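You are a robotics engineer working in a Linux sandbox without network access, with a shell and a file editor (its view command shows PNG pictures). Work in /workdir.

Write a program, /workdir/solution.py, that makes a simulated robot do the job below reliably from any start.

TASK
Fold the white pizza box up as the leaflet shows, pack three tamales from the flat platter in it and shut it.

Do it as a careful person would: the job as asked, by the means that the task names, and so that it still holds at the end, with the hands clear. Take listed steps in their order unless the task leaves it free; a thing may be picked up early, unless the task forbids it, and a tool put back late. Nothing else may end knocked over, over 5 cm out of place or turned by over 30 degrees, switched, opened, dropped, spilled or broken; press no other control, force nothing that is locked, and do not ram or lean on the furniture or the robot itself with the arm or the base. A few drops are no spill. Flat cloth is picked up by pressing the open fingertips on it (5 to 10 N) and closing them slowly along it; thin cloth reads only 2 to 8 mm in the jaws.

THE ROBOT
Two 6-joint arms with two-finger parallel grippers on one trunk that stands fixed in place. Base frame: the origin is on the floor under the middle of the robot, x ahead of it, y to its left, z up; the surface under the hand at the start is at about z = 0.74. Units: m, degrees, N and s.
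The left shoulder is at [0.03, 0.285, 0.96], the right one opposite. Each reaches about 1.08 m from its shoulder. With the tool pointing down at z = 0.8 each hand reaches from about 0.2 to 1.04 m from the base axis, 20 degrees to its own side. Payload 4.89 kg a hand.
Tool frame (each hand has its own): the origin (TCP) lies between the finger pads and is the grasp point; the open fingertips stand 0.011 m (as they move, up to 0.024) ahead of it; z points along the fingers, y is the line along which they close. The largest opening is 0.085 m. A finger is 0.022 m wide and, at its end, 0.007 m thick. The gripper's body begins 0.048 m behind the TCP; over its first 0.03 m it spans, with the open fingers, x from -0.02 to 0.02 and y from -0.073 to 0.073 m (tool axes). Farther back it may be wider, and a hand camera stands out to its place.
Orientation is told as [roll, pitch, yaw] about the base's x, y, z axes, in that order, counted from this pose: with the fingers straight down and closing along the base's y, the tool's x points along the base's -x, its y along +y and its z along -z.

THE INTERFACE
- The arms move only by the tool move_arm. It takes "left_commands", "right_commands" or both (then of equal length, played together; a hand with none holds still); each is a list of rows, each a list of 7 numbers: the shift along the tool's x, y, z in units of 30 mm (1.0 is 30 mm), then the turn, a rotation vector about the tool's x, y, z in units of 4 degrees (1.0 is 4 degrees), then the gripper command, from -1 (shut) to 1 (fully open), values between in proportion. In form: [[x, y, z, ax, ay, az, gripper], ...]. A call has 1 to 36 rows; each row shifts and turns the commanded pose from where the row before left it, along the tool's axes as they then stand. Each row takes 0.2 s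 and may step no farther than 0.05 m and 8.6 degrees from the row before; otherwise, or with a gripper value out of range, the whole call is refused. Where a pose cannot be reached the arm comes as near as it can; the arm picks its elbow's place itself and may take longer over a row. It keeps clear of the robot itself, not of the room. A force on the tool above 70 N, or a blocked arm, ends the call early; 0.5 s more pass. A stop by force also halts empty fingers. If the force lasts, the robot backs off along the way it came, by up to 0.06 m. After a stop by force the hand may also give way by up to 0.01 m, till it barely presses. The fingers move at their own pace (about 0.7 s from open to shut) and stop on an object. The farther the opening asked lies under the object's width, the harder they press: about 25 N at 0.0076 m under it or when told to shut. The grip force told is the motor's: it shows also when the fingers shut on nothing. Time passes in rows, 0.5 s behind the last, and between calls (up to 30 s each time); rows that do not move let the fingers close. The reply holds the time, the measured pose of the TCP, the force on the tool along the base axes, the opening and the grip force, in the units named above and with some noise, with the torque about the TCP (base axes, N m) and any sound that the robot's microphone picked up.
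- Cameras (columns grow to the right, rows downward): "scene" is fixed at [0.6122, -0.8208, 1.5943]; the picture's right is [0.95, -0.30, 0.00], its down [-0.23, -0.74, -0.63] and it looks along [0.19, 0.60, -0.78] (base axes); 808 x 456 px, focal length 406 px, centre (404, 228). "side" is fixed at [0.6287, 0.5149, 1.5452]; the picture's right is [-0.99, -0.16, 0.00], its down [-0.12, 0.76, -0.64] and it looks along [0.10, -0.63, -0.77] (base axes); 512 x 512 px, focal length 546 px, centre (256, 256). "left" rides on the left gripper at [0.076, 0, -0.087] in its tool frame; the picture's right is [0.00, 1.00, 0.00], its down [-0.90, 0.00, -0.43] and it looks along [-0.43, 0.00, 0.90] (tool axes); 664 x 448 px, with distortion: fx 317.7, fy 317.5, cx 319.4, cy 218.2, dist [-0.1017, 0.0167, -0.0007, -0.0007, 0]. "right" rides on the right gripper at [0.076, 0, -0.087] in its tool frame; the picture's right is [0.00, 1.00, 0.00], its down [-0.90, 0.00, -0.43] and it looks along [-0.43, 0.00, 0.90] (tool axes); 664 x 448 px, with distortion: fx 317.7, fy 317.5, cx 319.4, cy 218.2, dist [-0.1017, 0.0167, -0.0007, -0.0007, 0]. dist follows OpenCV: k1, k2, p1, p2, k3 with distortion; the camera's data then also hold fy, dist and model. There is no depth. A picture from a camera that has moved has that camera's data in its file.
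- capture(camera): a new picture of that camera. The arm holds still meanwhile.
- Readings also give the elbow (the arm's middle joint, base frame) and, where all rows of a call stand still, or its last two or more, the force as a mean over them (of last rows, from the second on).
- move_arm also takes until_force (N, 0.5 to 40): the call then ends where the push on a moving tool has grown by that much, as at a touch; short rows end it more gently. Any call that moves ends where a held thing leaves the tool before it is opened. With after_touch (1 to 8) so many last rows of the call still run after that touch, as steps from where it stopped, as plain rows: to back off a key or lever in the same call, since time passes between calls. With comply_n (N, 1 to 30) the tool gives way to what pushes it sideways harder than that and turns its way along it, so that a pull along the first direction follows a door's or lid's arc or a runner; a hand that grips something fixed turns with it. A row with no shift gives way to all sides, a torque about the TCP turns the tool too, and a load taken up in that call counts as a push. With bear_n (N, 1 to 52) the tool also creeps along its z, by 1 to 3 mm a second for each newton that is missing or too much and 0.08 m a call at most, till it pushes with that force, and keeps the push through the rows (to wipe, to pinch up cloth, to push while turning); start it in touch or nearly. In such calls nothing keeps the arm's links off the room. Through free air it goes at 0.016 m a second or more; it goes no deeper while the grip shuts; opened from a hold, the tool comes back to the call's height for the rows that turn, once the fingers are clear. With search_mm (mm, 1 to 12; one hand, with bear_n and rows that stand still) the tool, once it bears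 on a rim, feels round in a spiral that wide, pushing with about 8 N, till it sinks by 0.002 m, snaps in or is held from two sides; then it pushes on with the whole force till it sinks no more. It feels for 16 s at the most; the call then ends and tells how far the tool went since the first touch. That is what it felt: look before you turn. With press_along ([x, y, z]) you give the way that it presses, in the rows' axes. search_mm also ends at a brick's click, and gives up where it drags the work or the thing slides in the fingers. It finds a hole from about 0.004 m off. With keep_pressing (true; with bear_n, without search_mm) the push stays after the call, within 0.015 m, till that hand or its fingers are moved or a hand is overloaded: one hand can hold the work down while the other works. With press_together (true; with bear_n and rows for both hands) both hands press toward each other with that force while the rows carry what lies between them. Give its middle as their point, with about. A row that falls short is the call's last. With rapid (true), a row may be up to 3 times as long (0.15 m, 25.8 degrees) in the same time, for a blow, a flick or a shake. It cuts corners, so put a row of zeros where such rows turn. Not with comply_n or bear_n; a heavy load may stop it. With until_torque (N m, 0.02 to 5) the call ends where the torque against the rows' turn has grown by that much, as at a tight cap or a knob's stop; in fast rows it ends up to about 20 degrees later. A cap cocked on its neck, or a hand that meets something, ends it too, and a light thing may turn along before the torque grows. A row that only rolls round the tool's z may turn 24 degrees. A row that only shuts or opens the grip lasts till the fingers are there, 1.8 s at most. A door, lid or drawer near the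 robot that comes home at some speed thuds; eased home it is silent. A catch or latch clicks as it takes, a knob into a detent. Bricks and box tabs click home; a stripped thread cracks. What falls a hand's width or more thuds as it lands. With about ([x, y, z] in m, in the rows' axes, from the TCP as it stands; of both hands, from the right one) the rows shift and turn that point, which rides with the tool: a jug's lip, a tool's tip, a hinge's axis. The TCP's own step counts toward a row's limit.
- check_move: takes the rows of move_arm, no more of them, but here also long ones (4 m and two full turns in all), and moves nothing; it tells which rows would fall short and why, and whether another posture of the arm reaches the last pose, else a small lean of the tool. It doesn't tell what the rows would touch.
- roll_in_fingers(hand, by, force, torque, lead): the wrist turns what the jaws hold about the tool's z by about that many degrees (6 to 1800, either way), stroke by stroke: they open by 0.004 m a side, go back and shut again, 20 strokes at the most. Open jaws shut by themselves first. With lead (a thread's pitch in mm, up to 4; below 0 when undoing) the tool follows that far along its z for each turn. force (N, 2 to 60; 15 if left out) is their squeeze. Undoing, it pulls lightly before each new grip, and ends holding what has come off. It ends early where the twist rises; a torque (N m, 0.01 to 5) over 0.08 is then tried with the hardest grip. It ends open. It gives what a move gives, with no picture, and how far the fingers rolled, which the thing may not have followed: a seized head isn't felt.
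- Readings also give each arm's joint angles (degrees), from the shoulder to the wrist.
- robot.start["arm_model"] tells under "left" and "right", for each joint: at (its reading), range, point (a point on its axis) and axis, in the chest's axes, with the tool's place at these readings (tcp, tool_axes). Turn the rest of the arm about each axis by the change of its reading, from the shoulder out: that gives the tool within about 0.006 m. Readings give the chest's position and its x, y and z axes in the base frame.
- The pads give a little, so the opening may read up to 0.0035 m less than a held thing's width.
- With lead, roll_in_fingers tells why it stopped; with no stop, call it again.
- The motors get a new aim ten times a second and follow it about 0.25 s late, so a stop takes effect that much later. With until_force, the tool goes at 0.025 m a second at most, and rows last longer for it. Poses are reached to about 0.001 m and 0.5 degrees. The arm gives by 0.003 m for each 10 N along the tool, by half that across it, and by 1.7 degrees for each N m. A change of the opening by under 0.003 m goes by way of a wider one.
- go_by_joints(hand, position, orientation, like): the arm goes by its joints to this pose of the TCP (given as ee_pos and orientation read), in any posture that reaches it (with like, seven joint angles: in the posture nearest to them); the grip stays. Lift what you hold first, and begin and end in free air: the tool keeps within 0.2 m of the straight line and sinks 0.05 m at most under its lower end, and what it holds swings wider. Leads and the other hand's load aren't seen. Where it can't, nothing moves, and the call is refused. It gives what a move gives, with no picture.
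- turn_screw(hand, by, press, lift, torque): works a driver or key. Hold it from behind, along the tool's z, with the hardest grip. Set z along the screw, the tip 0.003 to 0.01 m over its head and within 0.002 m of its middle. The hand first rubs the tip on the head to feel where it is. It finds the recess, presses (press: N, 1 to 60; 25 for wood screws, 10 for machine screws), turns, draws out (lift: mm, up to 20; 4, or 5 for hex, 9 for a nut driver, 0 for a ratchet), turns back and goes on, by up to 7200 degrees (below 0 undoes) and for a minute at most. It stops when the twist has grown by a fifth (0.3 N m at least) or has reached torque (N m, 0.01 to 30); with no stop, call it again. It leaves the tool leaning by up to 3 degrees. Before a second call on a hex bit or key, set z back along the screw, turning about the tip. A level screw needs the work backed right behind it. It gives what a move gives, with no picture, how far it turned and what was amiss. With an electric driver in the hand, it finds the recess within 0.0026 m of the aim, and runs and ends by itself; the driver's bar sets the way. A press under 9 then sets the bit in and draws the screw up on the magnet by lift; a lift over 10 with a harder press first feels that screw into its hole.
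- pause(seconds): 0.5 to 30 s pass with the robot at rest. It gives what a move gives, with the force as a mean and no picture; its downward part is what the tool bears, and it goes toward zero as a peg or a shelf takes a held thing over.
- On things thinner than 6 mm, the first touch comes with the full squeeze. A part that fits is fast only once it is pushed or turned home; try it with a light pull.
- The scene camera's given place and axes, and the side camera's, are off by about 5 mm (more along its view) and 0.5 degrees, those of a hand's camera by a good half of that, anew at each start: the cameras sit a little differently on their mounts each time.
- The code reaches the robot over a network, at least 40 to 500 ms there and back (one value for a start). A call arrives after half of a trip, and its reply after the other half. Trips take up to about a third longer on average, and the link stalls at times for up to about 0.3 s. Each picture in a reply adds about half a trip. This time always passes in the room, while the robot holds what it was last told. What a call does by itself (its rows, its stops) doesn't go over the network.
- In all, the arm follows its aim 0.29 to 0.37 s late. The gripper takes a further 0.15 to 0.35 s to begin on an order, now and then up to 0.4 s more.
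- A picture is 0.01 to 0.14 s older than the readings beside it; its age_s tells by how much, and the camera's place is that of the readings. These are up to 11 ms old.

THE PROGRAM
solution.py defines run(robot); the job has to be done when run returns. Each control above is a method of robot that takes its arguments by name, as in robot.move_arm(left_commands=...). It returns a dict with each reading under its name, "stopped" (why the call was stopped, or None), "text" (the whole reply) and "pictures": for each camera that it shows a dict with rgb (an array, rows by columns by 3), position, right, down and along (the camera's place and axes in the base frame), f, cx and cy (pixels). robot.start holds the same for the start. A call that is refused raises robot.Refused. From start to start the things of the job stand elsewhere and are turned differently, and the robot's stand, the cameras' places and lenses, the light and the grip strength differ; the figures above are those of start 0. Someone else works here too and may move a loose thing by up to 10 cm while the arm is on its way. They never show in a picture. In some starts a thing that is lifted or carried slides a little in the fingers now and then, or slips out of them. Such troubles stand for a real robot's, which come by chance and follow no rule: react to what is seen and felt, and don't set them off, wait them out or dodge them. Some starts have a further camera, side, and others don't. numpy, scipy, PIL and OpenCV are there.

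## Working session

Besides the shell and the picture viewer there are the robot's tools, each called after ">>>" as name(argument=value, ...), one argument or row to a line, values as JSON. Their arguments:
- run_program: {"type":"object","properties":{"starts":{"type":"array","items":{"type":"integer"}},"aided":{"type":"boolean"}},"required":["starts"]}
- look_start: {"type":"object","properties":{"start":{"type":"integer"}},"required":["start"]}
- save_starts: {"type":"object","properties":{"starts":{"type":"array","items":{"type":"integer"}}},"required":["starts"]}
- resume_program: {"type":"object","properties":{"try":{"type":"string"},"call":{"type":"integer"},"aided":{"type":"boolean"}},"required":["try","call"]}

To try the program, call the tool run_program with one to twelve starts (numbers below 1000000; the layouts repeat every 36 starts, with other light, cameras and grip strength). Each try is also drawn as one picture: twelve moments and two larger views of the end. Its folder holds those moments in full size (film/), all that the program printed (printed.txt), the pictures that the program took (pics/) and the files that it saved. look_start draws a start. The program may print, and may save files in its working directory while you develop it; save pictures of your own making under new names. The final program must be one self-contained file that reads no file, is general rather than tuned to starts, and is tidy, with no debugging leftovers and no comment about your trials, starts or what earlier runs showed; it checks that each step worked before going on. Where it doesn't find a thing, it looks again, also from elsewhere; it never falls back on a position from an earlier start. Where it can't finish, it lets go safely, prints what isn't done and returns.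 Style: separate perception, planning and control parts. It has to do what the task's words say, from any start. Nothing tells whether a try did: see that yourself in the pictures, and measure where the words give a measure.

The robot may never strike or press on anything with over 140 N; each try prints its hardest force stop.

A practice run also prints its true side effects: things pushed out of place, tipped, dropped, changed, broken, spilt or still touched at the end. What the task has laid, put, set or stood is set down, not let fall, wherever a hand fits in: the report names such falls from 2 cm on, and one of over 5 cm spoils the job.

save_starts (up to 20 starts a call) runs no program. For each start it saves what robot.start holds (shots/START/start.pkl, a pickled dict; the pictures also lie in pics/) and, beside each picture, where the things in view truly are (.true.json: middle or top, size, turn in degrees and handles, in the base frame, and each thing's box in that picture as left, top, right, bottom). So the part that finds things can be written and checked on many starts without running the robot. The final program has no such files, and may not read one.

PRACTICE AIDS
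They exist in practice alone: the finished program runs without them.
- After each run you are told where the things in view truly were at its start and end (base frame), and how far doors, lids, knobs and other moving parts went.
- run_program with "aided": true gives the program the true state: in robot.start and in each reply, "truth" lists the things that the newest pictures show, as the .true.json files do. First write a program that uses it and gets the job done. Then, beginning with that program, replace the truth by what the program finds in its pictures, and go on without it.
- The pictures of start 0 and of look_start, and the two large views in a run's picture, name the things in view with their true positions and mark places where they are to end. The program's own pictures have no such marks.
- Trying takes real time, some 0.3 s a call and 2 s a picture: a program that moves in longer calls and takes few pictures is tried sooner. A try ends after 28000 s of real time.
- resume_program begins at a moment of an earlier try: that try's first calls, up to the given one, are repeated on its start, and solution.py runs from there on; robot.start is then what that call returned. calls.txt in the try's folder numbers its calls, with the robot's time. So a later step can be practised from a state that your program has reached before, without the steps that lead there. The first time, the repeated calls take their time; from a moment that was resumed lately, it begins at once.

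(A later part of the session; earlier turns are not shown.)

>>> run_program(
  starts=[1,2,5,29],
  aided=true,
)

```text
start 1: the program ran to its end; ended at 794 s after 442 calls; force stops 0; side effects: none; picture: runs/029_start1/film.png
truly, at the start (base frame, m): white pizza box middle [0.76, -0.084, 0.741], turned 160.0 degrees; tamale middle [0.881, 0.356, 0.759], turned -50.0 degrees; white pizza box inside top [0.759, -0.085, 0.743], turned 160.0 degrees; tamale middle [0.76, 0.267, 0.759], turned -51.0 degrees; tamale middle [0.82, 0.311, 0.759], turned -56.0 degrees; white pizza box right back ear middle [0.614, -0.156, 0.741], turned to 0.0 degrees (shut 90.0, open 0.0); white pizza box right side middle [0.654, -0.045, 0.741], turned to -0.0 degrees (shut 90.0, open 0.0); white pizza box right lid wing middle [0.583, -0.269, 0.741], turned to 0.0 degrees (shut 90.0, open 0.0); white pizza box back wall middle [0.72, -0.195, 0.741], turned to -0.0 degrees (shut 90.0, open 0.0); white pizza box lid middle [0.681, -0.301, 0.741], turned to 0.0 degrees (shut 90.0, open 0.0); white pizza box right front ear middle [0.694, 0.065, 0.741], turned to -0.0 degrees (shut 90.0, open 0.0); flat platter middle [0.82, 0.311, 0.744], turned -54.0 degrees; white pizza box lid flap middle [0.644, -0.403, 0.741], turned to 0.0 degrees (shut 90.0, open 0.0); white pizza box left back ear middle [0.826, -0.233, 0.741], turned to 0.0 degrees (shut 90.0, open 0.0); white pizza box front wall middle [0.8, 0.028, 0.741], turned to -0.0 degrees (shut 90.0, open 0.0); white pizza box left lid wing middle [0.777, -0.339, 0.741], turned to 0.0 degrees (shut 90.0, open 0.0)
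truly, at the end (base frame, m): white pizza box middle [0.72, -0.085, 0.741], turned 179.0 degrees; tamale middle [0.724, -0.041, 0.754], turned -1.0 degrees; white pizza box inside top [0.72, -0.087, 0.743], turned 179.0 degrees; tamale middle [0.725, -0.086, 0.754], turned 0.0 degrees; tamale middle [0.722, -0.145, 0.754], turned -1.0 degrees; white pizza box wall top middle [0.722, 0.003, 0.794], turned to 91.7 degrees (shut 90.0, open 0.0); white pizza box right back ear middle [0.661, -0.173, 0.768], turned to 89.5 degrees (shut 90.0, open 0.0); white pizza box back wall middle [0.718, -0.178, 0.768], turned to 87.7 degrees (shut 90.0, open 0.0); white pizza box right front ear middle [0.664, 0.004, 0.768], turned to 89.6 degrees (shut 90.0, open 0.0); white pizza box front wall middle [0.722, 0.007, 0.768], turned to 89.5 degrees (shut 90.0, open 0.0); white pizza box inner wall middle [0.722, -0.001, 0.768], turned to 87.5 degrees (shut 90.0, open 0.0); white pizza box lid flap middle [0.722, -0.005, 0.767], turned to 85.9 degrees (shut 90.0, open 0.0); white pizza box left back ear middle [0.776, -0.175, 0.768], turned to 89.5 degrees (shut 90.0, open 0.0); white pizza box lid middle [0.72, -0.092, 0.792], turned to 93.9 degrees (shut 90.0, open 0.0); white pizza box left front ear middle [0.779, 0.002, 0.768], turned to 89.6 degrees (shut 90.0, open 0.0); white pizza box right lid wing middle [0.639, -0.088, 0.771], turned to 92.1 degrees (shut 90.0, open 0.0)
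truly, parts that move: white pizza box right back ear turns from 90 (shut) to 0 (open) degrees: 0 at the start, -47.3 to 167.7 on the way, 89.5 at the end; white pizza box right side turns from 90 (shut) to 0 (open) degrees: -0 at the start, -0 to 151.7 on the way, 89.6 at the end; white pizza box right lid wing turns from 90 (shut) to 0 (open) degrees: 0 at the start, 0 to 162.7 on the way, 92.1 at the end; white pizza box back wall turns from 90 (shut) to 0 (open) degrees: -0 at the start, -1.2 to 90.5 on the way, 87.7 at the end; white pizza box lid turns from 90 (shut) to 0 (open) degrees: 0 at the start, -1.4 to 93.9 on the way, 93.9 at the end; white pizza box right front ear turns from 90 (shut) to 0 (open) degrees: -0 at the start, -47.4 to 166 on the way, 89.6 at the end; white pizza box lid flap turns from 90 (shut) to 0 (open) degrees: 0 at the start, 0 to 107.4 on the way, 85.9 at the end; white pizza box left back ear turns from 90 (shut) to 0 (open) degrees: 0 at the start, -28.2 to 160.6 on the way, 89.5 at the end
Trouble in folding up the near side: the box doesn't come to its place
Trouble in folding up the near side: the box doesn't come to its place
The box is folded, packed and shut.

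start 2: the program ran to its end; ended at 511 s after 368 calls; force stops 0; side effects: none; picture: runs/029_start2/film.png
truly, at the start (base frame, m): white pizza box middle [0.845, -0.123, 0.741], turned 146.0 degrees; tamale middle [0.917, 0.254, 0.759], turned 141.0 degrees; white pizza box inside top [0.844, -0.124, 0.743], turned 146.0 degrees; tamale middle [0.868, 0.198, 0.759], turned 136.0 degrees; tamale middle [0.818, 0.142, 0.759], turned 142.0 degrees; white pizza box right lid wing middle [0.629, -0.26, 0.741], turned to 0.0 degrees (shut 90.0, open 0.0); white pizza box right back ear middle [0.686, -0.157, 0.741], turned to 0.0 degrees (shut 90.0, open 0.0); white pizza box lid middle [0.716, -0.314, 0.741], turned to -0.0 degrees (shut 90.0, open 0.0); white pizza box lid flap middle [0.655, -0.404, 0.741], turned to 0.0 degrees (shut 90.0, open 0.0); white pizza box back wall middle [0.779, -0.221, 0.741], turned to -0.0 degrees (shut 90.0, open 0.0); white pizza box right side middle [0.752, -0.059, 0.741], turned to 0.0 degrees (shut 90.0, open 0.0); white pizza box left lid wing middle [0.799, -0.375, 0.741], turned to 0.0 degrees (shut 90.0, open 0.0)
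truly, at the end (base frame, m): white pizza box middle [0.796, -0.171, 0.742], turned 171.0 degrees; tamale middle [0.917, 0.254, 0.759], turned 141.0 degrees; white pizza box inside top [0.796, -0.173, 0.743], turned 171.0 degrees; tamale middle [0.868, 0.198, 0.759], turned 136.0 degrees; tamale middle [0.818, 0.142, 0.759], turned 142.0 degrees; white pizza box lid flap middle [0.745, -0.507, 0.742], turned to 0.2 degrees (shut 90.0, open 0.0); white pizza box right lid wing middle [0.66, -0.388, 0.742], turned to 0.4 degrees (shut 90.0, open 0.0); white pizza box lid middle [0.762, -0.4, 0.741], turned to 0.0 degrees (shut 90.0, open 0.0); white pizza box right front ear middle [0.702, -0.038, 0.742], turned to 0.1 degrees (shut 90.0, open 0.0); flat platter middle [0.868, 0.198, 0.744], turned 138.0 degrees; white pizza box left lid wing middle [0.863, -0.419, 0.742], turned to 0.3 degrees (shut 90.0, open 0.0); white pizza box inner wall middle [0.823, 0.005, 0.742], turned to -0.0 degrees (shut 90.0, open 0.0); white pizza box right back ear middle [0.667, -0.27, 0.742], turned to 0.1 degrees (shut 90.0, open 0.0); white pizza box wall top middle [0.819, -0.025, 0.742], turned to -0.0 degrees (shut 90.0, open 0.0); white pizza box back wall middle [0.779, -0.288, 0.742], turned to -0.0 degrees (shut 90.0, open 0.0); white pizza box front wall middle [0.814, -0.054, 0.742], turned to 0.0 degrees (shut 90.0, open 0.0)
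truly, parts that move: white pizza box right lid wing turns from 90 (shut) to 0 (open) degrees: 0 at the start, 0 to 0.4 on the way, 0.4 at the end; white pizza box right back ear turns from 90 (shut) to 0 (open) degrees: 0 at the start, 0 to 0.1 on the way, 0.1 at the end; white pizza box lid turns from 90 (shut) to 0 (open) degrees: -0 at the start, -0 to -0 on the way, 0 at the end; white pizza box lid flap turns from 90 (shut) to 0 (open) degrees: 0 at the start, 0 to 0.2 on the way, 0.2 at the end; white pizza box back wall turns from 90 (shut) to 0 (open) degrees: -0 at the start, -0 to -0 on the way, -0 at the end; white pizza box right side turns from 90 (shut) to 0 (open) degrees: 0 at the start, 0 to 0.2 on the way, 0.2 at the end; white pizza box left lid wing turns from 90 (shut) to 0 (open) degrees: 0 at the start, 0 to 0.3 on the way, 0.3 at the end; white pizza box left back ear turns from 90 (shut) to 0 (open) degrees: 0 at the start, 0 to 0.2 on the way, 0.2 at the end
Trouble in folding up the near side: the box doesn't come to its place
Trouble in folding up the near side: the box doesn't come to its place
Trouble in folding up the near side: the box doesn't come to its place
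Trouble in folding up the near side: the box doesn't come to its place
Trouble in folding up the near side: the box doesn't come to its place
Not done: folding up the near side; folding up the far side; folding in the back ears; folding in the front ears; locking the front wall; folding up the near wing; folding up the far wing; folding up the flap; packing the first tamale; packing the second tamale; packing the third tamale; shutting the box

start 5: the program ran to its end; ended at 657 s after 321 calls; force stops 0; side effects: none; picture: runs/029_start5/film.png
truly, at the start (base frame, m): white pizza box middle [0.78, 0.052, 0.741], turned 175.0 degrees; tamale middle [0.982, 0.244, 0.759], turned -162.0 degrees; white pizza box inside top [0.78, 0.051, 0.743], turned 175.0 degrees; tamale middle [0.964, 0.317, 0.759], turned -168.0 degrees; tamale middle [0.946, 0.389, 0.759], turned -163.0 degrees; white pizza box right back ear middle [0.657, -0.055, 0.741], turned to 0.0 degrees (shut 90.0, open 0.0); white pizza box right lid wing middle [0.657, -0.172, 0.741], turned to 0.0 degrees (shut 90.0, open 0.0); white pizza box right side middle [0.667, 0.062, 0.741], turned to -0.0 degrees (shut 90.0, open 0.0); white pizza box right front ear middle [0.678, 0.179, 0.741], turned to -0.0 degrees (shut 90.0, open 0.0); white pizza box back wall middle [0.769, -0.066, 0.741], turned to -0.0 degrees (shut 90.0, open 0.0); white pizza box lid middle [0.759, -0.178, 0.741], turned to -0.0 degrees (shut 90.0, open 0.0); white pizza box inner wall middle [0.796, 0.229, 0.741], turned to -0.0 degrees (shut 90.0, open 0.0); white pizza box wall top middle [0.793, 0.2, 0.741], turned to -0.0 degrees (shut 90.0, open 0.0); white pizza box lid flap middle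 [0.75, -0.286, 0.741], turned to 0.0 degrees (shut 90.0, open 0.0); white pizza box front wall middle [0.791, 0.17, 0.741], turned to -0.0 degrees (shut 90.0, open 0.0); white pizza box left back ear middle [0.882, -0.075, 0.741], turned to 0.0 degrees (shut 90.0, open 0.0)
truly, at the end (base frame, m): white pizza box middle [0.768, -0.086, 0.741], turned 179.0 degrees; tamale middle [0.768, -0.035, 0.754], turned 179.0 degrees; white pizza box inside top [0.768, -0.088, 0.743], turned 179.0 degrees; tamale middle [0.769, -0.089, 0.754], turned -180.0 degrees; tamale middle [0.769, -0.146, 0.754], turned 178.0 degrees; white pizza box right back ear middle [0.709, -0.174, 0.768], turned to 89.5 degrees (shut 90.0, open 0.0); white pizza box wall top middle [0.769, 0.002, 0.795], turned to 90.4 degrees (shut 90.0, open 0.0); white pizza box right front ear middle [0.712, 0.003, 0.768], turned to 89.6 degrees (shut 90.0, open 0.0); white pizza box back wall middle [0.766, -0.179, 0.768], turned to 87.7 degrees (shut 90.0, open 0.0); white pizza box front wall middle [0.769, 0.005, 0.768], turned to 89.5 degrees (shut 90.0, open 0.0); white pizza box inner wall middle [0.769, -0.002, 0.768], turned to 88.8 degrees (shut 90.0, open 0.0); white pizza box lid flap middle [0.769, -0.006, 0.766], turned to 85.5 degrees (shut 90.0, open 0.0); white pizza box lid middle [0.768, -0.093, 0.791], turned to 94.3 degrees (shut 90.0, open 0.0); white pizza box left back ear middle [0.824, -0.176, 0.768], turned to 89.5 degrees (shut 90.0, open 0.0); white pizza box right lid wing middle [0.686, -0.089, 0.771], turned to 91.9 degrees (shut 90.0, open 0.0); white pizza box right side middle [0.681, -0.085, 0.768], turned to 89.6 degrees (shut 90.0, open 0.0)
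truly, parts that move: white pizza box right back ear turns from 90 (shut) to 0 (open) degrees: 0 at the start, -47.4 to 165.7 on the way, 89.5 at the end; white pizza box right lid wing turns from 90 (shut) to 0 (open) degrees: 0 at the start, 0 to 162.2 on the way, 91.9 at the end; white pizza box right side turns from 90 (shut) to 0 (open) degrees: -0 at the start, -0 to 151.7 on the way, 89.6 at the end; white pizza box right front ear turns from 90 (shut) to 0 (open) degrees: -0 at the start, -47.4 to 165.6 on the way, 89.6 at the end; white pizza box back wall turns from 90 (shut) to 0 (open) degrees: -0 at the start, -0.8 to 90.5 on the way, 87.7 at the end; white pizza box lid turns from 90 (shut) to 0 (open) degrees: -0 at the start, -1.3 to 94.3 on the way, 94.3 at the end; white pizza box inner wall turns from 90 (shut) to 0 (open) degrees: -0 at the start, -1.6 to 109.6 on the way, 88.8 at the end; white pizza box wall top turns from 90 (shut) to 0 (open) degrees: -0 at the start, -0 to 97.2 on the way, 90.4 at the end
Trouble in locking the front wall: the box isn't seen clearly
Trouble in shutting the box: the box isn't seen clearly
The box is folded, packed and shut.

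start 29: the program ran to its end; ended at 652 s after 327 calls; force stops 0; side effects: none; picture: runs/029_start29/film.png
truly, at the start (base frame, m): white pizza box middle [0.753, -0.199, 0.741], turned 0.0 degrees; tamale middle [0.956, 0.241, 0.759], turned 88.0 degrees; white pizza box inside top [0.753, -0.197, 0.743], turned 0.0 degrees; tamale middle [0.881, 0.248, 0.759], turned 83.0 degrees; tamale middle [0.806, 0.256, 0.759], turned 89.0 degrees; white pizza box lid flap middle [0.755, 0.141, 0.741], turned to 0.0 degrees (shut 90.0, open 0.0); white pizza box left side middle [0.64, -0.199, 0.741], turned to -0.0 degrees (shut 90.0, open 0.0); white pizza box left front ear middle [0.64, -0.316, 0.741], turned to -0.0 degrees (shut 90.0, open 0.0); flat platter middle [0.881, 0.248, 0.744], turned 85.0 degrees; white pizza box left back ear middle [0.641, -0.081, 0.741], turned to 0.0 degrees (shut 90.0, open 0.0); white pizza box left lid wing middle [0.652, 0.036, 0.741], turned to 0.0 degrees (shut 90.0, open 0.0); white pizza box front wall middle [0.753, -0.317, 0.741], turned to -0.0 degrees (shut 90.0, open 0.0); white pizza box wall top middle [0.753, -0.347, 0.741], turned to -0.0 degrees (shut 90.0, open 0.0); white pizza box lid middle [0.754, 0.032, 0.741], turned to 0.0 degrees (shut 90.0, open 0.0); white pizza box inner wall middle [0.753, -0.377, 0.741], turned to -0.0 degrees (shut 90.0, open 0.0); white pizza box back wall middle [0.754, -0.081, 0.741], turned to -0.0 degrees (shut 90.0, open 0.0)
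truly, at the end (base frame, m): white pizza box middle [0.717, -0.24, 0.741], turned 0.0 degrees; tamale middle [0.719, -0.286, 0.754], turned -179.0 degrees; white pizza box inside top [0.717, -0.238, 0.743], turned 0.0 degrees; tamale middle [0.715, -0.234, 0.754], turned -180.0 degrees; tamale middle [0.711, -0.181, 0.754], turned 179.0 degrees; white pizza box lid flap middle [0.717, 0.053, 0.857], turned to 57.7 degrees (shut 90.0, open 0.0); white pizza box wall top middle [0.717, -0.328, 0.795], turned to 84.4 degrees (shut 90.0, open 0.0); white pizza box left front ear middle [0.659, -0.328, 0.769], turned to 89.7 degrees (shut 90.0, open 0.0); white pizza box front wall middle [0.717, -0.331, 0.768], turned to 89.5 degrees (shut 90.0, open 0.0); white pizza box inner wall middle [0.717, -0.324, 0.769], turned to 94.8 degrees (shut 90.0, open 0.0); white pizza box right front ear middle [0.774, -0.328, 0.768], turned to 89.6 degrees (shut 90.0, open 0.0); white pizza box left side middle [0.63, -0.24, 0.768], turned to 88.9 degrees (shut 90.0, open 0.0); white pizza box left lid wing middle [0.636, -0.029, 0.809], turned to 91.2 degrees (shut 90.0, open 0.0); white pizza box lid middle [0.717, -0.021, 0.79], turned to 28.3 degrees (shut 90.0, open 0.0); white pizza box right side middle [0.804, -0.24, 0.768], turned to 89.6 degrees (shut 90.0, open 0.0); white pizza box right lid wing middle [0.797, -0.029, 0.809], turned to 95.2 degrees (shut 90.0, open 0.0)
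truly, parts that move: white pizza box lid flap turns from 90 (shut) to 0 (open) degrees: 0 at the start, 0 to 123.1 on the way, 57.7 at the end; white pizza box left side turns from 90 (shut) to 0 (open) degrees: -0 at the start, -0 to 152.7 on the way, 88.9 at the end; white pizza box left front ear turns from 90 (shut) to 0 (open) degrees: -0 at the start, -51.1 to 163.9 on the way, 89.7 at the end; white pizza box left back ear turns from 90 (shut) to 0 (open) degrees: 0 at the start, -51.1 to 148.5 on the way, 79.1 at the end; white pizza box left lid wing turns from 90 (shut) to 0 (open) degrees: 0 at the start, 0 to 160.7 on the way, 91.2 at the end; white pizza box front wall turns from 90 (shut) to 0 (open) degrees: -0 at the start, -0 to 90.4 on the way, 89.5 at the end; white pizza box wall top turns from 90 (shut) to 0 (open) degrees: -0 at the start, -0 to 96.8 on the way, 84.4 at the end; white pizza box lid turns from 90 (shut) to 0 (open) degrees: 0 at the start, -0.6 to 78.1 on the way, 28.3 at the end
Trouble in shutting the box: the box isn't seen clearly
Trouble in shutting the box: the lid doesn't stay shut
Trouble in shutting the box: the box isn't seen clearly
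Trouble in shutting the box: the box isn't seen clearly
Trouble in shutting the box: the box isn't seen clearly
Not done: shutting the box
```

```bash
cd /workdir; head -60 runs/029_start1/log.txt | cut -c1-170; echo; head -40 runs/029_start2/log.txt | cut -c1-170
```

```text
#1 2s == finding the box
#3 2s look 762,-85,160 err[-2.0, 0.3, 0.1] n501 s0.91 d0.2 
#3 2s cal [-1.   0.5  0.   0. ] None [[-1.6, -0.6, 1.5, 0.3, 0.1, -0.2], [1.6, 0.5, -1.2, 0.1, -0.2, 0.2]]
#6 8s cal [-0.3 -0.4  0.  -0. ] 0.6160000000000002 [[-1.0, -1.4, 1.8, 0.2, 0.1, -0.1], [3.3, -1.4, -1.7, -0.0, -0.2, 0.2]]
#9 13s cal [-0.2 -0.6  0.  -0. ] 0.6160000000000002 [[-1.3, -1.5, 1.5, 0.3, 0.2, -0.2], [2.6, 0.1, -1.1, 0.2, -0.1, 0.2]]
#11 19s {'stopped': "stopped in row 14 (right hand): the force on the tool changed by as much as was asked; the commanded pose now lies on the row's line, as far along as
#14 20s cal [-0.2 -0.6  0.1  0. ] 0.6160000000000002 [[-1.2, -1.4, 1.4, 0.3, 0.2, -0.2], [2.6, 0.2, -1.2, 0.2, -0.1, 0.2]]
#14 20s == folding up the near side
#17 25s look 761,-83,160 err[-0.3, -0.9, -0.2] n377 s0.84 d0.2 
#23 35s look 739,-149,173 err[-0.5, -0.9, 0.0] n352 s0.87 d0.2 
#26 38s look 738,-149,173 err[-0.1, -0.7, 0.1] n360 s0.80 d0.2 
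#32 46s look 731,-160,176 err[-0.4, -0.6, -0.2] n372 s0.88 d0.2 
#35 48s look 731,-160,177 err[-0.1, -1.2, -0.1] n387 s0.87 d0.2 
#42 58s look 729,-162,177 err[-0.3, -0.7, -0.2] n371 s0.85 d0.2 
#45 60s look 729,-162,177 err[-0.2, -0.9, -0.1] n380 s0.85 d0.2 
#51 68s look 729,-162,177 err[-0.4, -0.7, -0.0] n365 s0.85 d0.2 
#54 70s look 729,-161,177 err[-0.5, -0.9, 0.1] n383 s0.87 d0.2 
#60 78s look 728,-162,177 err[-0.4, -0.3, -0.0] n375 s0.86 d0.2 
#63 80s look 728,-162,177 err[-0.4, -0.6, 0.0] n376 s0.84 d0.2 
#69 88s look 728,-162,177 err[-0.2, -0.3, 0.1] n362 s0.84 d0.2 
#72 90s look 728,-162,177 err[-0.2, -0.4, 0.1] n374 s0.84 d0.2 
#78 98s look 728,-162,177 err[-0.3, -0.9, -0.0] n384 s0.89 d0.2 
#78 98s TROUBLE the box doesn't come to its place | 727,-163,177 
#83 106s look 728,-163,177 err[-0.7, -0.1, -0.0] n496 s0.91 d0.2 
#83 106s == folding up the near side
#86 111s look 728,-162,177 err[-0.2, -0.8, 0.0] n380 s0.86 d0.2 
#92 120s look 728,-163,177 err[-0.2, -0.8, 0.1] n375 s0.87 d0.2 
#95 122s look 728,-163,177 err[-0.2, -0.6, 0.0] n372 s0.84 d0.2 
#101 130s look 728,-163,177 err[-0.3, -0.5, 0.1] n369 s0.86 d0.2 
#104 132s look 728,-163,177 err[-0.2, -0.7, 0.1] n373 s0.84 d0.2 
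#110 140s look 727,-163,177 err[-0.1, -0.8, -0.1] n377 s0.88 d0.2 
#113 142s look 727,-163,177 err[-0.3, -0.9, -0.1] n390 s0.88 d0.2 
#119 150s look 727,-164,177 err[-0.1, -0.2, -0.1] n367 s0.85 d0.2 
#122 152s look 727,-163,177 err[-0.4, -0.6, -0.0] n382 s0.85 d0.2 
#128 160s look 727,-164,177 err[-0.5, -0.8, 0.2] n372 s0.86 d0.2 
#131 161s look 727,-164,177 err[-0.6, -0.7, 0.1] n368 s0.83 d0.2 
#137 170s look 727,-164,177 err[-0.4, -0.7, 0.1] n366 s0.85 d0.2 
#140 172s look 727,-163,177 err[-0.4, -0.9, 0.1] n381 s0.86 d0.2 
#146 180s look 727,-164,177 err[-0.5, -0.6, 0.2] n364 s0.85 d0.2 
#146 180s TROUBLE the box doesn't come to its place | 727,-164,177 
#151 188s look 727,-165,177 err[-0.9, 0.3, 0.1] n496 s0.92 d0.2 
#151 188s == folding up the near side
#154 193s look 727,-164,177 err[-0.3, -0.4, 0.1] n379 s0.85 d0.2 
#161 204s look 727,-164,177 err[-0.3, -0.5, 0.2] n365 s0.85 d0.2 
#164 208s look 727,-165,177 err[-0.5, -0.0, 0.3] n372 s0.87 d0.2 
#174 227s look 732,-165,178 err[-0.7, -0.5, -0.0] n168 s0.83 d0.4 S+=22(22)
#180 242s look 732,-165,178 err[-0.1, -0.4, -0.1] n372 s0.93 d0.2 S+=87(88)
#180 242s == folding up the far side
#183 246s look 731,-164,178 err[-0.1, -0.6, -0.1] n344 s0.86 d0.2 
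#190 257s look 726,-165,178 err[-0.3, -0.3, 0.1] n318 s0.86 d0.2 
#193 261s look 726,-165,178 err[-0.4, -0.0, 0.1] n369 s0.96 d0.2 
#203 281s look 725,-166,177 err[-0.2, -0.4, 0.2] n164 s0.89 d0.3 S-=26(26)
#209 296s look 725,-166,177 err[-0.5, -0.1, 0.2] n314 s0.96 d0.2 S-=85(85)
#209 296s == folding in the back ears
#212 300s look 725,-166,177 err[-0.5, -0.2, 0.3] n365 s0.91 d0.3 
#222 323s look 726,-167,178 err[-0.3, -0.3, 0.1] n278 s0.97 d0.3 E++=90(90) E-+=89(89)
#222 323s == folding in the front ears
#225 328s look 726,-166,178 err[-0.1, -1.0, 0.1] n275 s0.86 d0.4 
#235 350s look 727,-166,178 err[-0.3, -0.1, -0.1] n235 s0.89 d0.4 E+-=89(89) E--=86(86)
#235 350s == locking the front wall

#1 2s == finding the box
#3 2s look 840,-121,146 err[5.8, 0.9, -0.1] n322 s0.68 d0.3 
#3 2s cal [1.4 1.4 0.  0. ] None [[1.2, 0.0, -1.8, 0.0, -0.1, 0.2], [-1.2, 0.9, -1.0, -0.3, -0.2, -0.2]]
#6 8s cal [-0.4 -0.   0.   0.1] 0.6620000000000003 [[1.7, 1.3, -1.6, -0.0, -0.1, 0.1], [-2.4, 3.3, -0.2, -0.3, -0.0, -0.3]]
#9 13s cal [-0.2 -0.3  0.   0.2] 0.6620000000000003 [[1.4, 0.6, -1.6, -0.1, -0.1, 0.0], [-2.9, 2.2, 0.3, -0.4, 0.0, -0.3]]
#11 20s {'stopped': "stopped in row 15 (right hand): the force on the tool changed by as much as was asked; the commanded pose now lies on the row's line, as far along as
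#14 21s cal [-0.2 -0.3  0.1  0.2] 0.6620000000000003 [[1.3, 0.6, -1.7, -0.1, -0.0, 0.0], [-2.8, 2.3, 0.2, -0.4, 0.0, -0.4]]
#14 21s == folding up the near side
#17 25s look 846,-123,146 err[-0.3, -0.1, 0.1] n392 s0.94 d0.2 
#23 34s look 848,-150,146 err[-0.3, -0.3, 0.1] n384 s0.94 d0.2 
#26 36s look 848,-149,146 err[-0.2, -0.4, 0.1] n388 s0.94 d0.2 
#32 48s look 815,-166,168 err[-0.2, -0.3, 0.0] n365 s0.86 d0.2 
#35 51s look 815,-167,168 err[-0.3, -0.1, -0.1] n419 s0.92 d0.2 
#41 60s look 806,-170,170 err[-0.2, -0.1, 0.2] n370 s0.89 d0.2 
#44 63s look 806,-170,170 err[-0.2, -0.0, 0.1] n419 s0.93 d0.2 
#51 74s look 803,-171,170 err[-0.3, -0.2, 0.0] n387 s0.92 d0.2 
#54 76s look 803,-171,170 err[-0.2, 0.0, -0.1] n421 s0.93 d0.2 
#60 86s look 803,-171,170 err[-0.2, -0.0, -0.0] n384 s0.92 d0.2 
#63 89s look 802,-171,170 err[0.0, -0.2, 0.1] n417 s0.91 d0.2 
#69 98s look 802,-171,170 err[-0.1, -0.3, 0.1] n385 s0.91 d0.2 
#72 102s look 802,-171,170 err[-0.0, -0.3, 0.1] n416 s0.90 d0.2 
#78 111s look 802,-171,170 err[-0.1, -0.2, 0.1] n385 s0.92 d0.2 
#78 111s TROUBLE the box doesn't come to its place | 802,-171,170 
#83 121s look 803,-171,170 err[-0.3, -0.3, 0.2] n451 s0.94 d0.2 
#83 121s == folding up the near side
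#86 125s look 802,-171,170 err[-0.2, -0.1, 0.1] n421 s0.93 d0.2 
#93 136s look 802,-171,170 err[-0.3, 0.1, 0.3] n381 s0.92 d0.2 
#96 138s look 802,-171,170 err[-0.2, 0.3, 0.3] n413 s0.91 d0.2 
#103 149s look 801,-171,170 err[0.1, 0.0, 0.2] n379 s0.91 d0.2 
#106 152s look 801,-171,170 err[-0.2, 0.1, 0.1] n414 s0.90 d0.2 
#112 161s look 801,-171,170 err[-0.1, -0.2, 0.1] n381 s0.92 d0.2 
#115 163s look 801,-171,170 err[-0.3, -0.1, 0.1] n412 s0.90 d0.2 
#122 174s look 801,-171,170 err[-0.3, -0.2, 0.0] n383 s0.91 d0.2 
#125 176s look 801,-171,170 err[-0.4, -0.2, 0.2] n420 s0.91 d0.2 
#131 185s look 801,-171,170 err[0.1, -0.1, 0.1] n386 s0.91 d0.2 
#134 188s look 801,-171,170 err[0.1, -0.0, 0.1] n416 s0.91 d0.2 
#141 198s look 801,-171,170 err[-0.0, -0.0, 0.1] n384 s0.92 d0.2 
#144 201s look 801,-171,170 err[0.0, 0.1, 0.1] n415 s0.91 d0.2 
#150 210s look 801,-171,171 err[-0.3, -0.1, 0.3] n378 s0.90 d0.2 
#150 210s TROUBLE the box doesn't come to its place | 801,-171,170 
```

```bash
cd /workdir; cut -c1-210 runs/029_start29/log.txt
```

```text
#1 2s == finding the box
#3 2s look 754,-198,0 err[0.9, 1.0, 0.1] n498 s0.87 d0.2 
#3 2s cal [1.5 0.5 0.  0. ] None [[1.0, 1.4, -2.3, 0.0, 0.2, -0.2], [-1.0, -0.3, -1.1, -0.0, -0.0, 0.1]]
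#6 8s cal [0.6 0.1 0.  0.1] 0.6160000000000002 [[0.4, 2.4, -3.0, 0.2, 0.2, -0.2], [-1.1, -1.4, -1.7, -0.1, -0.0, 0.1]]
#9 12s cal [0.7 0.2 0.  0. ] 0.6160000000000002 [[0.9, 2.3, -3.5, 0.2, 0.2, -0.2], [-1.8, -1.3, -1.9, -0.1, 0.0, 0.1]]
#11 18s {'stopped': "stopped in row 14 (right hand): the force on the tool changed by as much as was asked; the commanded pose now lies on the row's line, as far along as the tool got", 'stopped in row 14 (ri
#14 19s cal [ 0.6 -0.1 -0.   0.1] 0.6160000000000002 [[0.9, 2.4, -3.5, 0.2, 0.2, -0.2], [-2.0, -1.7, -1.9, -0.1, 0.1, 0.1]]
#14 19s == folding up the near side
#17 24s look 755,-199,-0 err[0.9, -0.3, 0.2] n423 s0.93 d0.2 
#23 33s look 727,-226,-0 err[1.0, -0.4, 0.1] n397 s0.92 d0.2 
#26 34s look 727,-226,-0 err[0.8, -0.3, 0.1] n424 s0.92 d0.2 
#32 42s look 720,-233,-0 err[0.8, -0.3, -0.1] n414 s0.92 d0.2 
#35 46s look 720,-232,-0 err[0.5, 0.3, 0.0] n354 s0.87 d0.2 
#46 67s look 723,-233,0 err[0.6, 0.3, 0.2] n130 s0.80 d0.6 S-=24(24)
#52 82s look 722,-233,1 err[0.8, -0.0, 0.3] n332 s0.92 d0.3 S-=88(88)
#52 82s == folding up the far side
#55 87s look 722,-233,1 err[0.7, -0.5, 0.4] n345 s0.94 d0.2 
#66 108s look 720,-235,-0 err[0.3, -0.0, 0.3] n129 s0.85 d0.5 S+=24(24)
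#72 122s look 720,-235,-1 err[0.6, -0.2, 0.2] n301 s0.94 d0.3 S+=85(85)
#72 122s == folding in the back ears
#75 126s look 721,-235,-1 err[1.0, -0.2, 0.2] n297 s0.94 d0.3 
#86 150s look 715,-238,2 err[0.9, 0.3, 0.2] n337 s0.94 d0.3 E++=88(92) E-+=80(79)
#86 150s == folding in the front ears
#89 154s look 715,-238,2 err[0.6, -0.1, 0.3] n283 s0.90 d0.3 
#99 176s look 715,-239,2 err[0.4, -0.0, 0.1] n292 s0.89 d0.3 E+-=104(86) E--=88(88)
#99 176s == locking the front wall
#102 180s look 716,-239,2 err[0.5, -0.2, 0.2] n213 s0.92 d0.3 E+-=104(86)
#113 203s look 717,-238,2 err[0.5, 1.7, 0.3] n80 s0.80 d1.2 front=14(9) top=0(11) E+-=104(86)
#119 220s look 717,-240,2 err[0.1, 0.5, 0.1] n140 s0.84 d1.1 top=90(97) inner=34(40)
#127 238s {'heard': 'click, click'}
#133 249s look 717,-234,-0 err[0.7, 0.0, 0.0] n295 s0.92 d0.4 front=90(90) top=54(93) inner=51(86)
#133 249s == folding up the near wing
#136 254s look 717,-234,-0 err[0.7, 0.2, 0.1] n254 s0.92 d0.4 
#146 274s look 722,-234,0 err[0.5, -0.1, 0.2] n151 s0.80 d0.5 W-=21(21)
#152 288s look 723,-234,0 err[0.8, -0.1, 0.2] n258 s0.94 d0.4 E++=88(92) W-=94(94)
#152 288s == folding up the far wing
#155 292s look 724,-234,1 err[1.3, -0.4, 0.3] n218 s0.93 d0.4 E++=82(92)
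#164 310s look 718,-235,-1 err[1.4, -0.1, 0.2] n158 s0.93 d0.5 W+=24(25) E++=77(92)
#170 324s look 718,-235,-1 err[1.5, 0.1, 0.5] n191 s0.92 d0.4 W+=95(95)
#170 324s == folding up the flap
#173 328s look 718,-234,-1 err[1.5, 0.4, 0.4] n207 s0.95 d0.5 
#183 348s look 720,-237,-1 err[1.4, -0.8, 0.3] n64 s0.85 d1.3 flap=24(26)
#189 358s look 720,-236,-1 err[1.6, 0.5, 0.3] n180 s0.93 d0.5 flap=52(52)
#189 358s == packing the first tamale
#192 362s look 719,-237,-1 err[0.5, -0.6, 0.4] n387 s0.78 d0.4 
#192 362s tamales 805,254,89[2, -1, 0] 879,247,83[1, -1, 0] 955,240,88[1, -1, 0]
#194 371s tamales 806,255,89[1, 0, 0] 956,236,90[5, 0, -2] 880,239,82[9, 0, 1]
#202 390s look 718,-237,-0 err[0.2, -0.8, 0.4] n134 s0.81 d0.6 
#205 398s {'stopped': "stopped in row 5 (left hand): the force on the tool changed by as much as was asked; the commanded pose now lies on the row's line, as far along as the tool got", 'stopped in row 5 (left 
#211 407s look 718,-240,-0 err[0.5, -0.4, 0.3] n416 s0.84 d0.4 
#211 407s tamales 879,247,83[1, -2, 0] 722,-280,-1[-3, -1, 0] 954,240,88[1, -1, 0]
#211 407s == packing the second tamale
#214 413s look 718,-240,-0 err[0.7, -0.6, 0.3] n387 s0.78 d0.5 
#214 413s tamales 879,247,83[1, -2, 0] 722,-280,-1[-3, -1, 0] 954,240,88[1, -2, 0]
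#216 422s tamales 881,247,83[1, 0, 0] 955,237,88[4, -1, 0]
#224 439s look 719,-240,-0 err[1.3, -0.4, 0.6] n166 s0.86 d0.6 
#227 447s {'stopped': "stopped in row 9 (left hand): the force on the tool changed by as much as was asked; the commanded pose now lies on the row's line, as far along as the tool got", 'stopped in row 9 (left 
#233 456s look 719,-240,-0 err[0.8, -0.6, 0.3] n381 s0.77 d0.5 
#233 456s tamales 955,240,88[1, -1, 0] 722,-283,-0[-3, -3, 0] 721,-231,-2[-4, 1, 2]
#233 456s == packing the third tamale
#236 464s look 719,-239,-0 err[0.8, -0.3, 0.3] n386 s0.78 d0.5 
#236 464s tamales 954,240,88[1, -2, 0] 722,-283,0[-3, -3, 0] 721,-231,-2[-4, 1, 2]
#238 472s tamales 956,240,88[1, 0, 0]
#246 489s look 718,-240,-0 err[0.7, -0.5, 0.3] n148 s0.87 d0.5 
#250 498s {'stopped': "stopped in row 5 (left hand): the force on the tool changed by as much as was asked; the commanded pose now lies on the row's line, as far along as the tool got", 'stopped in row 5 (left 
#256 506s look 719,-240,-0 err[0.8, -0.8, 0.2] n392 s0.80 d0.5 
#256 506s tamales 717,-183,-2[-3, 2, 1] 722,-282,-0[-3, -4, 0] 719,-232,-1[-3, -2, 0]
#256 506s == shutting the box
#259 515s look 719,-240,-0 err[0.9, -0.5, 0.3] n200 s0.74 d0.5 
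#266 532s look 719,-239,-1 err[1.2, -1.0, -0.0] n104 s0.46 d0.9 top=92(87) inner=88(94) back=18 lid=0(17)
#266 532s TROUBLE the box isn't seen clearly | 717,-238,-1 top=87 E+-=90 inner=94 front=90 E--=90 S+=90 W-=91 flap=52 S-=89 lid=17 E++=92
#272 542s look 719,-240,-0 err[1.1, -1.8, 0.2] n346 s0.70 d0.5 top=92(86) inner=88(93) back=23
#272 542s == shutting the box
#275 547s look 719,-240,-0 err[1.1, -1.3, 0.3] n191 s0.66 d0.6 top=92(86) inner=88(93) back=23(10)
#285 570s look 717,-237,-0 err[0.6, 1.3, 0.1] n78 s0.62 d1.2 top=92(84) inner=88(95) flap=71(123) W+=107(95)
#301 608s look 717,-237,-0 err[0.5, 1.0, 0.0] n263 s0.74 d0.4 top=92(84) inner=88(95) back=2 lid=29(26) flap=88(55) W+=107(95)
#301 608s TROUBLE the lid doesn't stay shut | 717,-238,-0 top=84 W-=91 front=90 inner=95 flap=55 E--=90 W+=95 E-+=79 lid=26 E+-=90 E++=92
#306 617s look 718,-239,-0 err[1.1, -0.7, 0.2] n309 s0.66 d0.5 top=92(84) inner=88(95) flap=63(55)
#306 617s == shutting the box
#309 621s look 718,-240,0 err[1.1, -1.3, 0.2] n91 s0.48 d0.8 top=92(84) inner=88(95) flap=62(58)
#309 621s TROUBLE the box isn't seen clearly | 717,-239,0 top=84 flap=58 E+-=90 inner=95 front=90 W-=91 E--=90 S+=90 lid=28 S-=89 W+=95
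#314 630s look 718,-240,0 err[1.2, -0.7, 0.0] n329 s0.69 d0.5 top=92(84) inner=88(95)
#314 630s == shutting the box
#317 634s look 718,-241,0 err[1.1, -1.5, 0.2] n85 s0.46 d0.8 top=92(84) inner=88(95)
#317 634s TROUBLE the box isn't seen clearly | 717,-239,0 top=84 flap=58 E+-=90 inner=95 front=90 W-=91 E--=90 S+=90 lid=28 S-=89 W+=95
#322 642s look 718,-240,0 err[1.1, -0.7, 0.0] n331 s0.71 d0.5 top=92(84) inner=88(95)
#322 642s == shutting the box
#325 647s look 718,-241,0 err[0.7, -1.1, 0.5] n88 s0.47 d0.8 top=92(84) inner=88(95)
#325 647s TROUBLE the box isn't seen clearly | 717,-240,-0 top=84 flap=58 inner=95 front=90 E+-=90 W-=91 E--=90 lid=28 S+=90 S-=89 W+=95
#327 652s END 717,-240,-0 flap=58 top=84 E--=90 front=90 inner=95 E+-=90 S-=89 W-=91 lid=28 S+=90 W+=95
```

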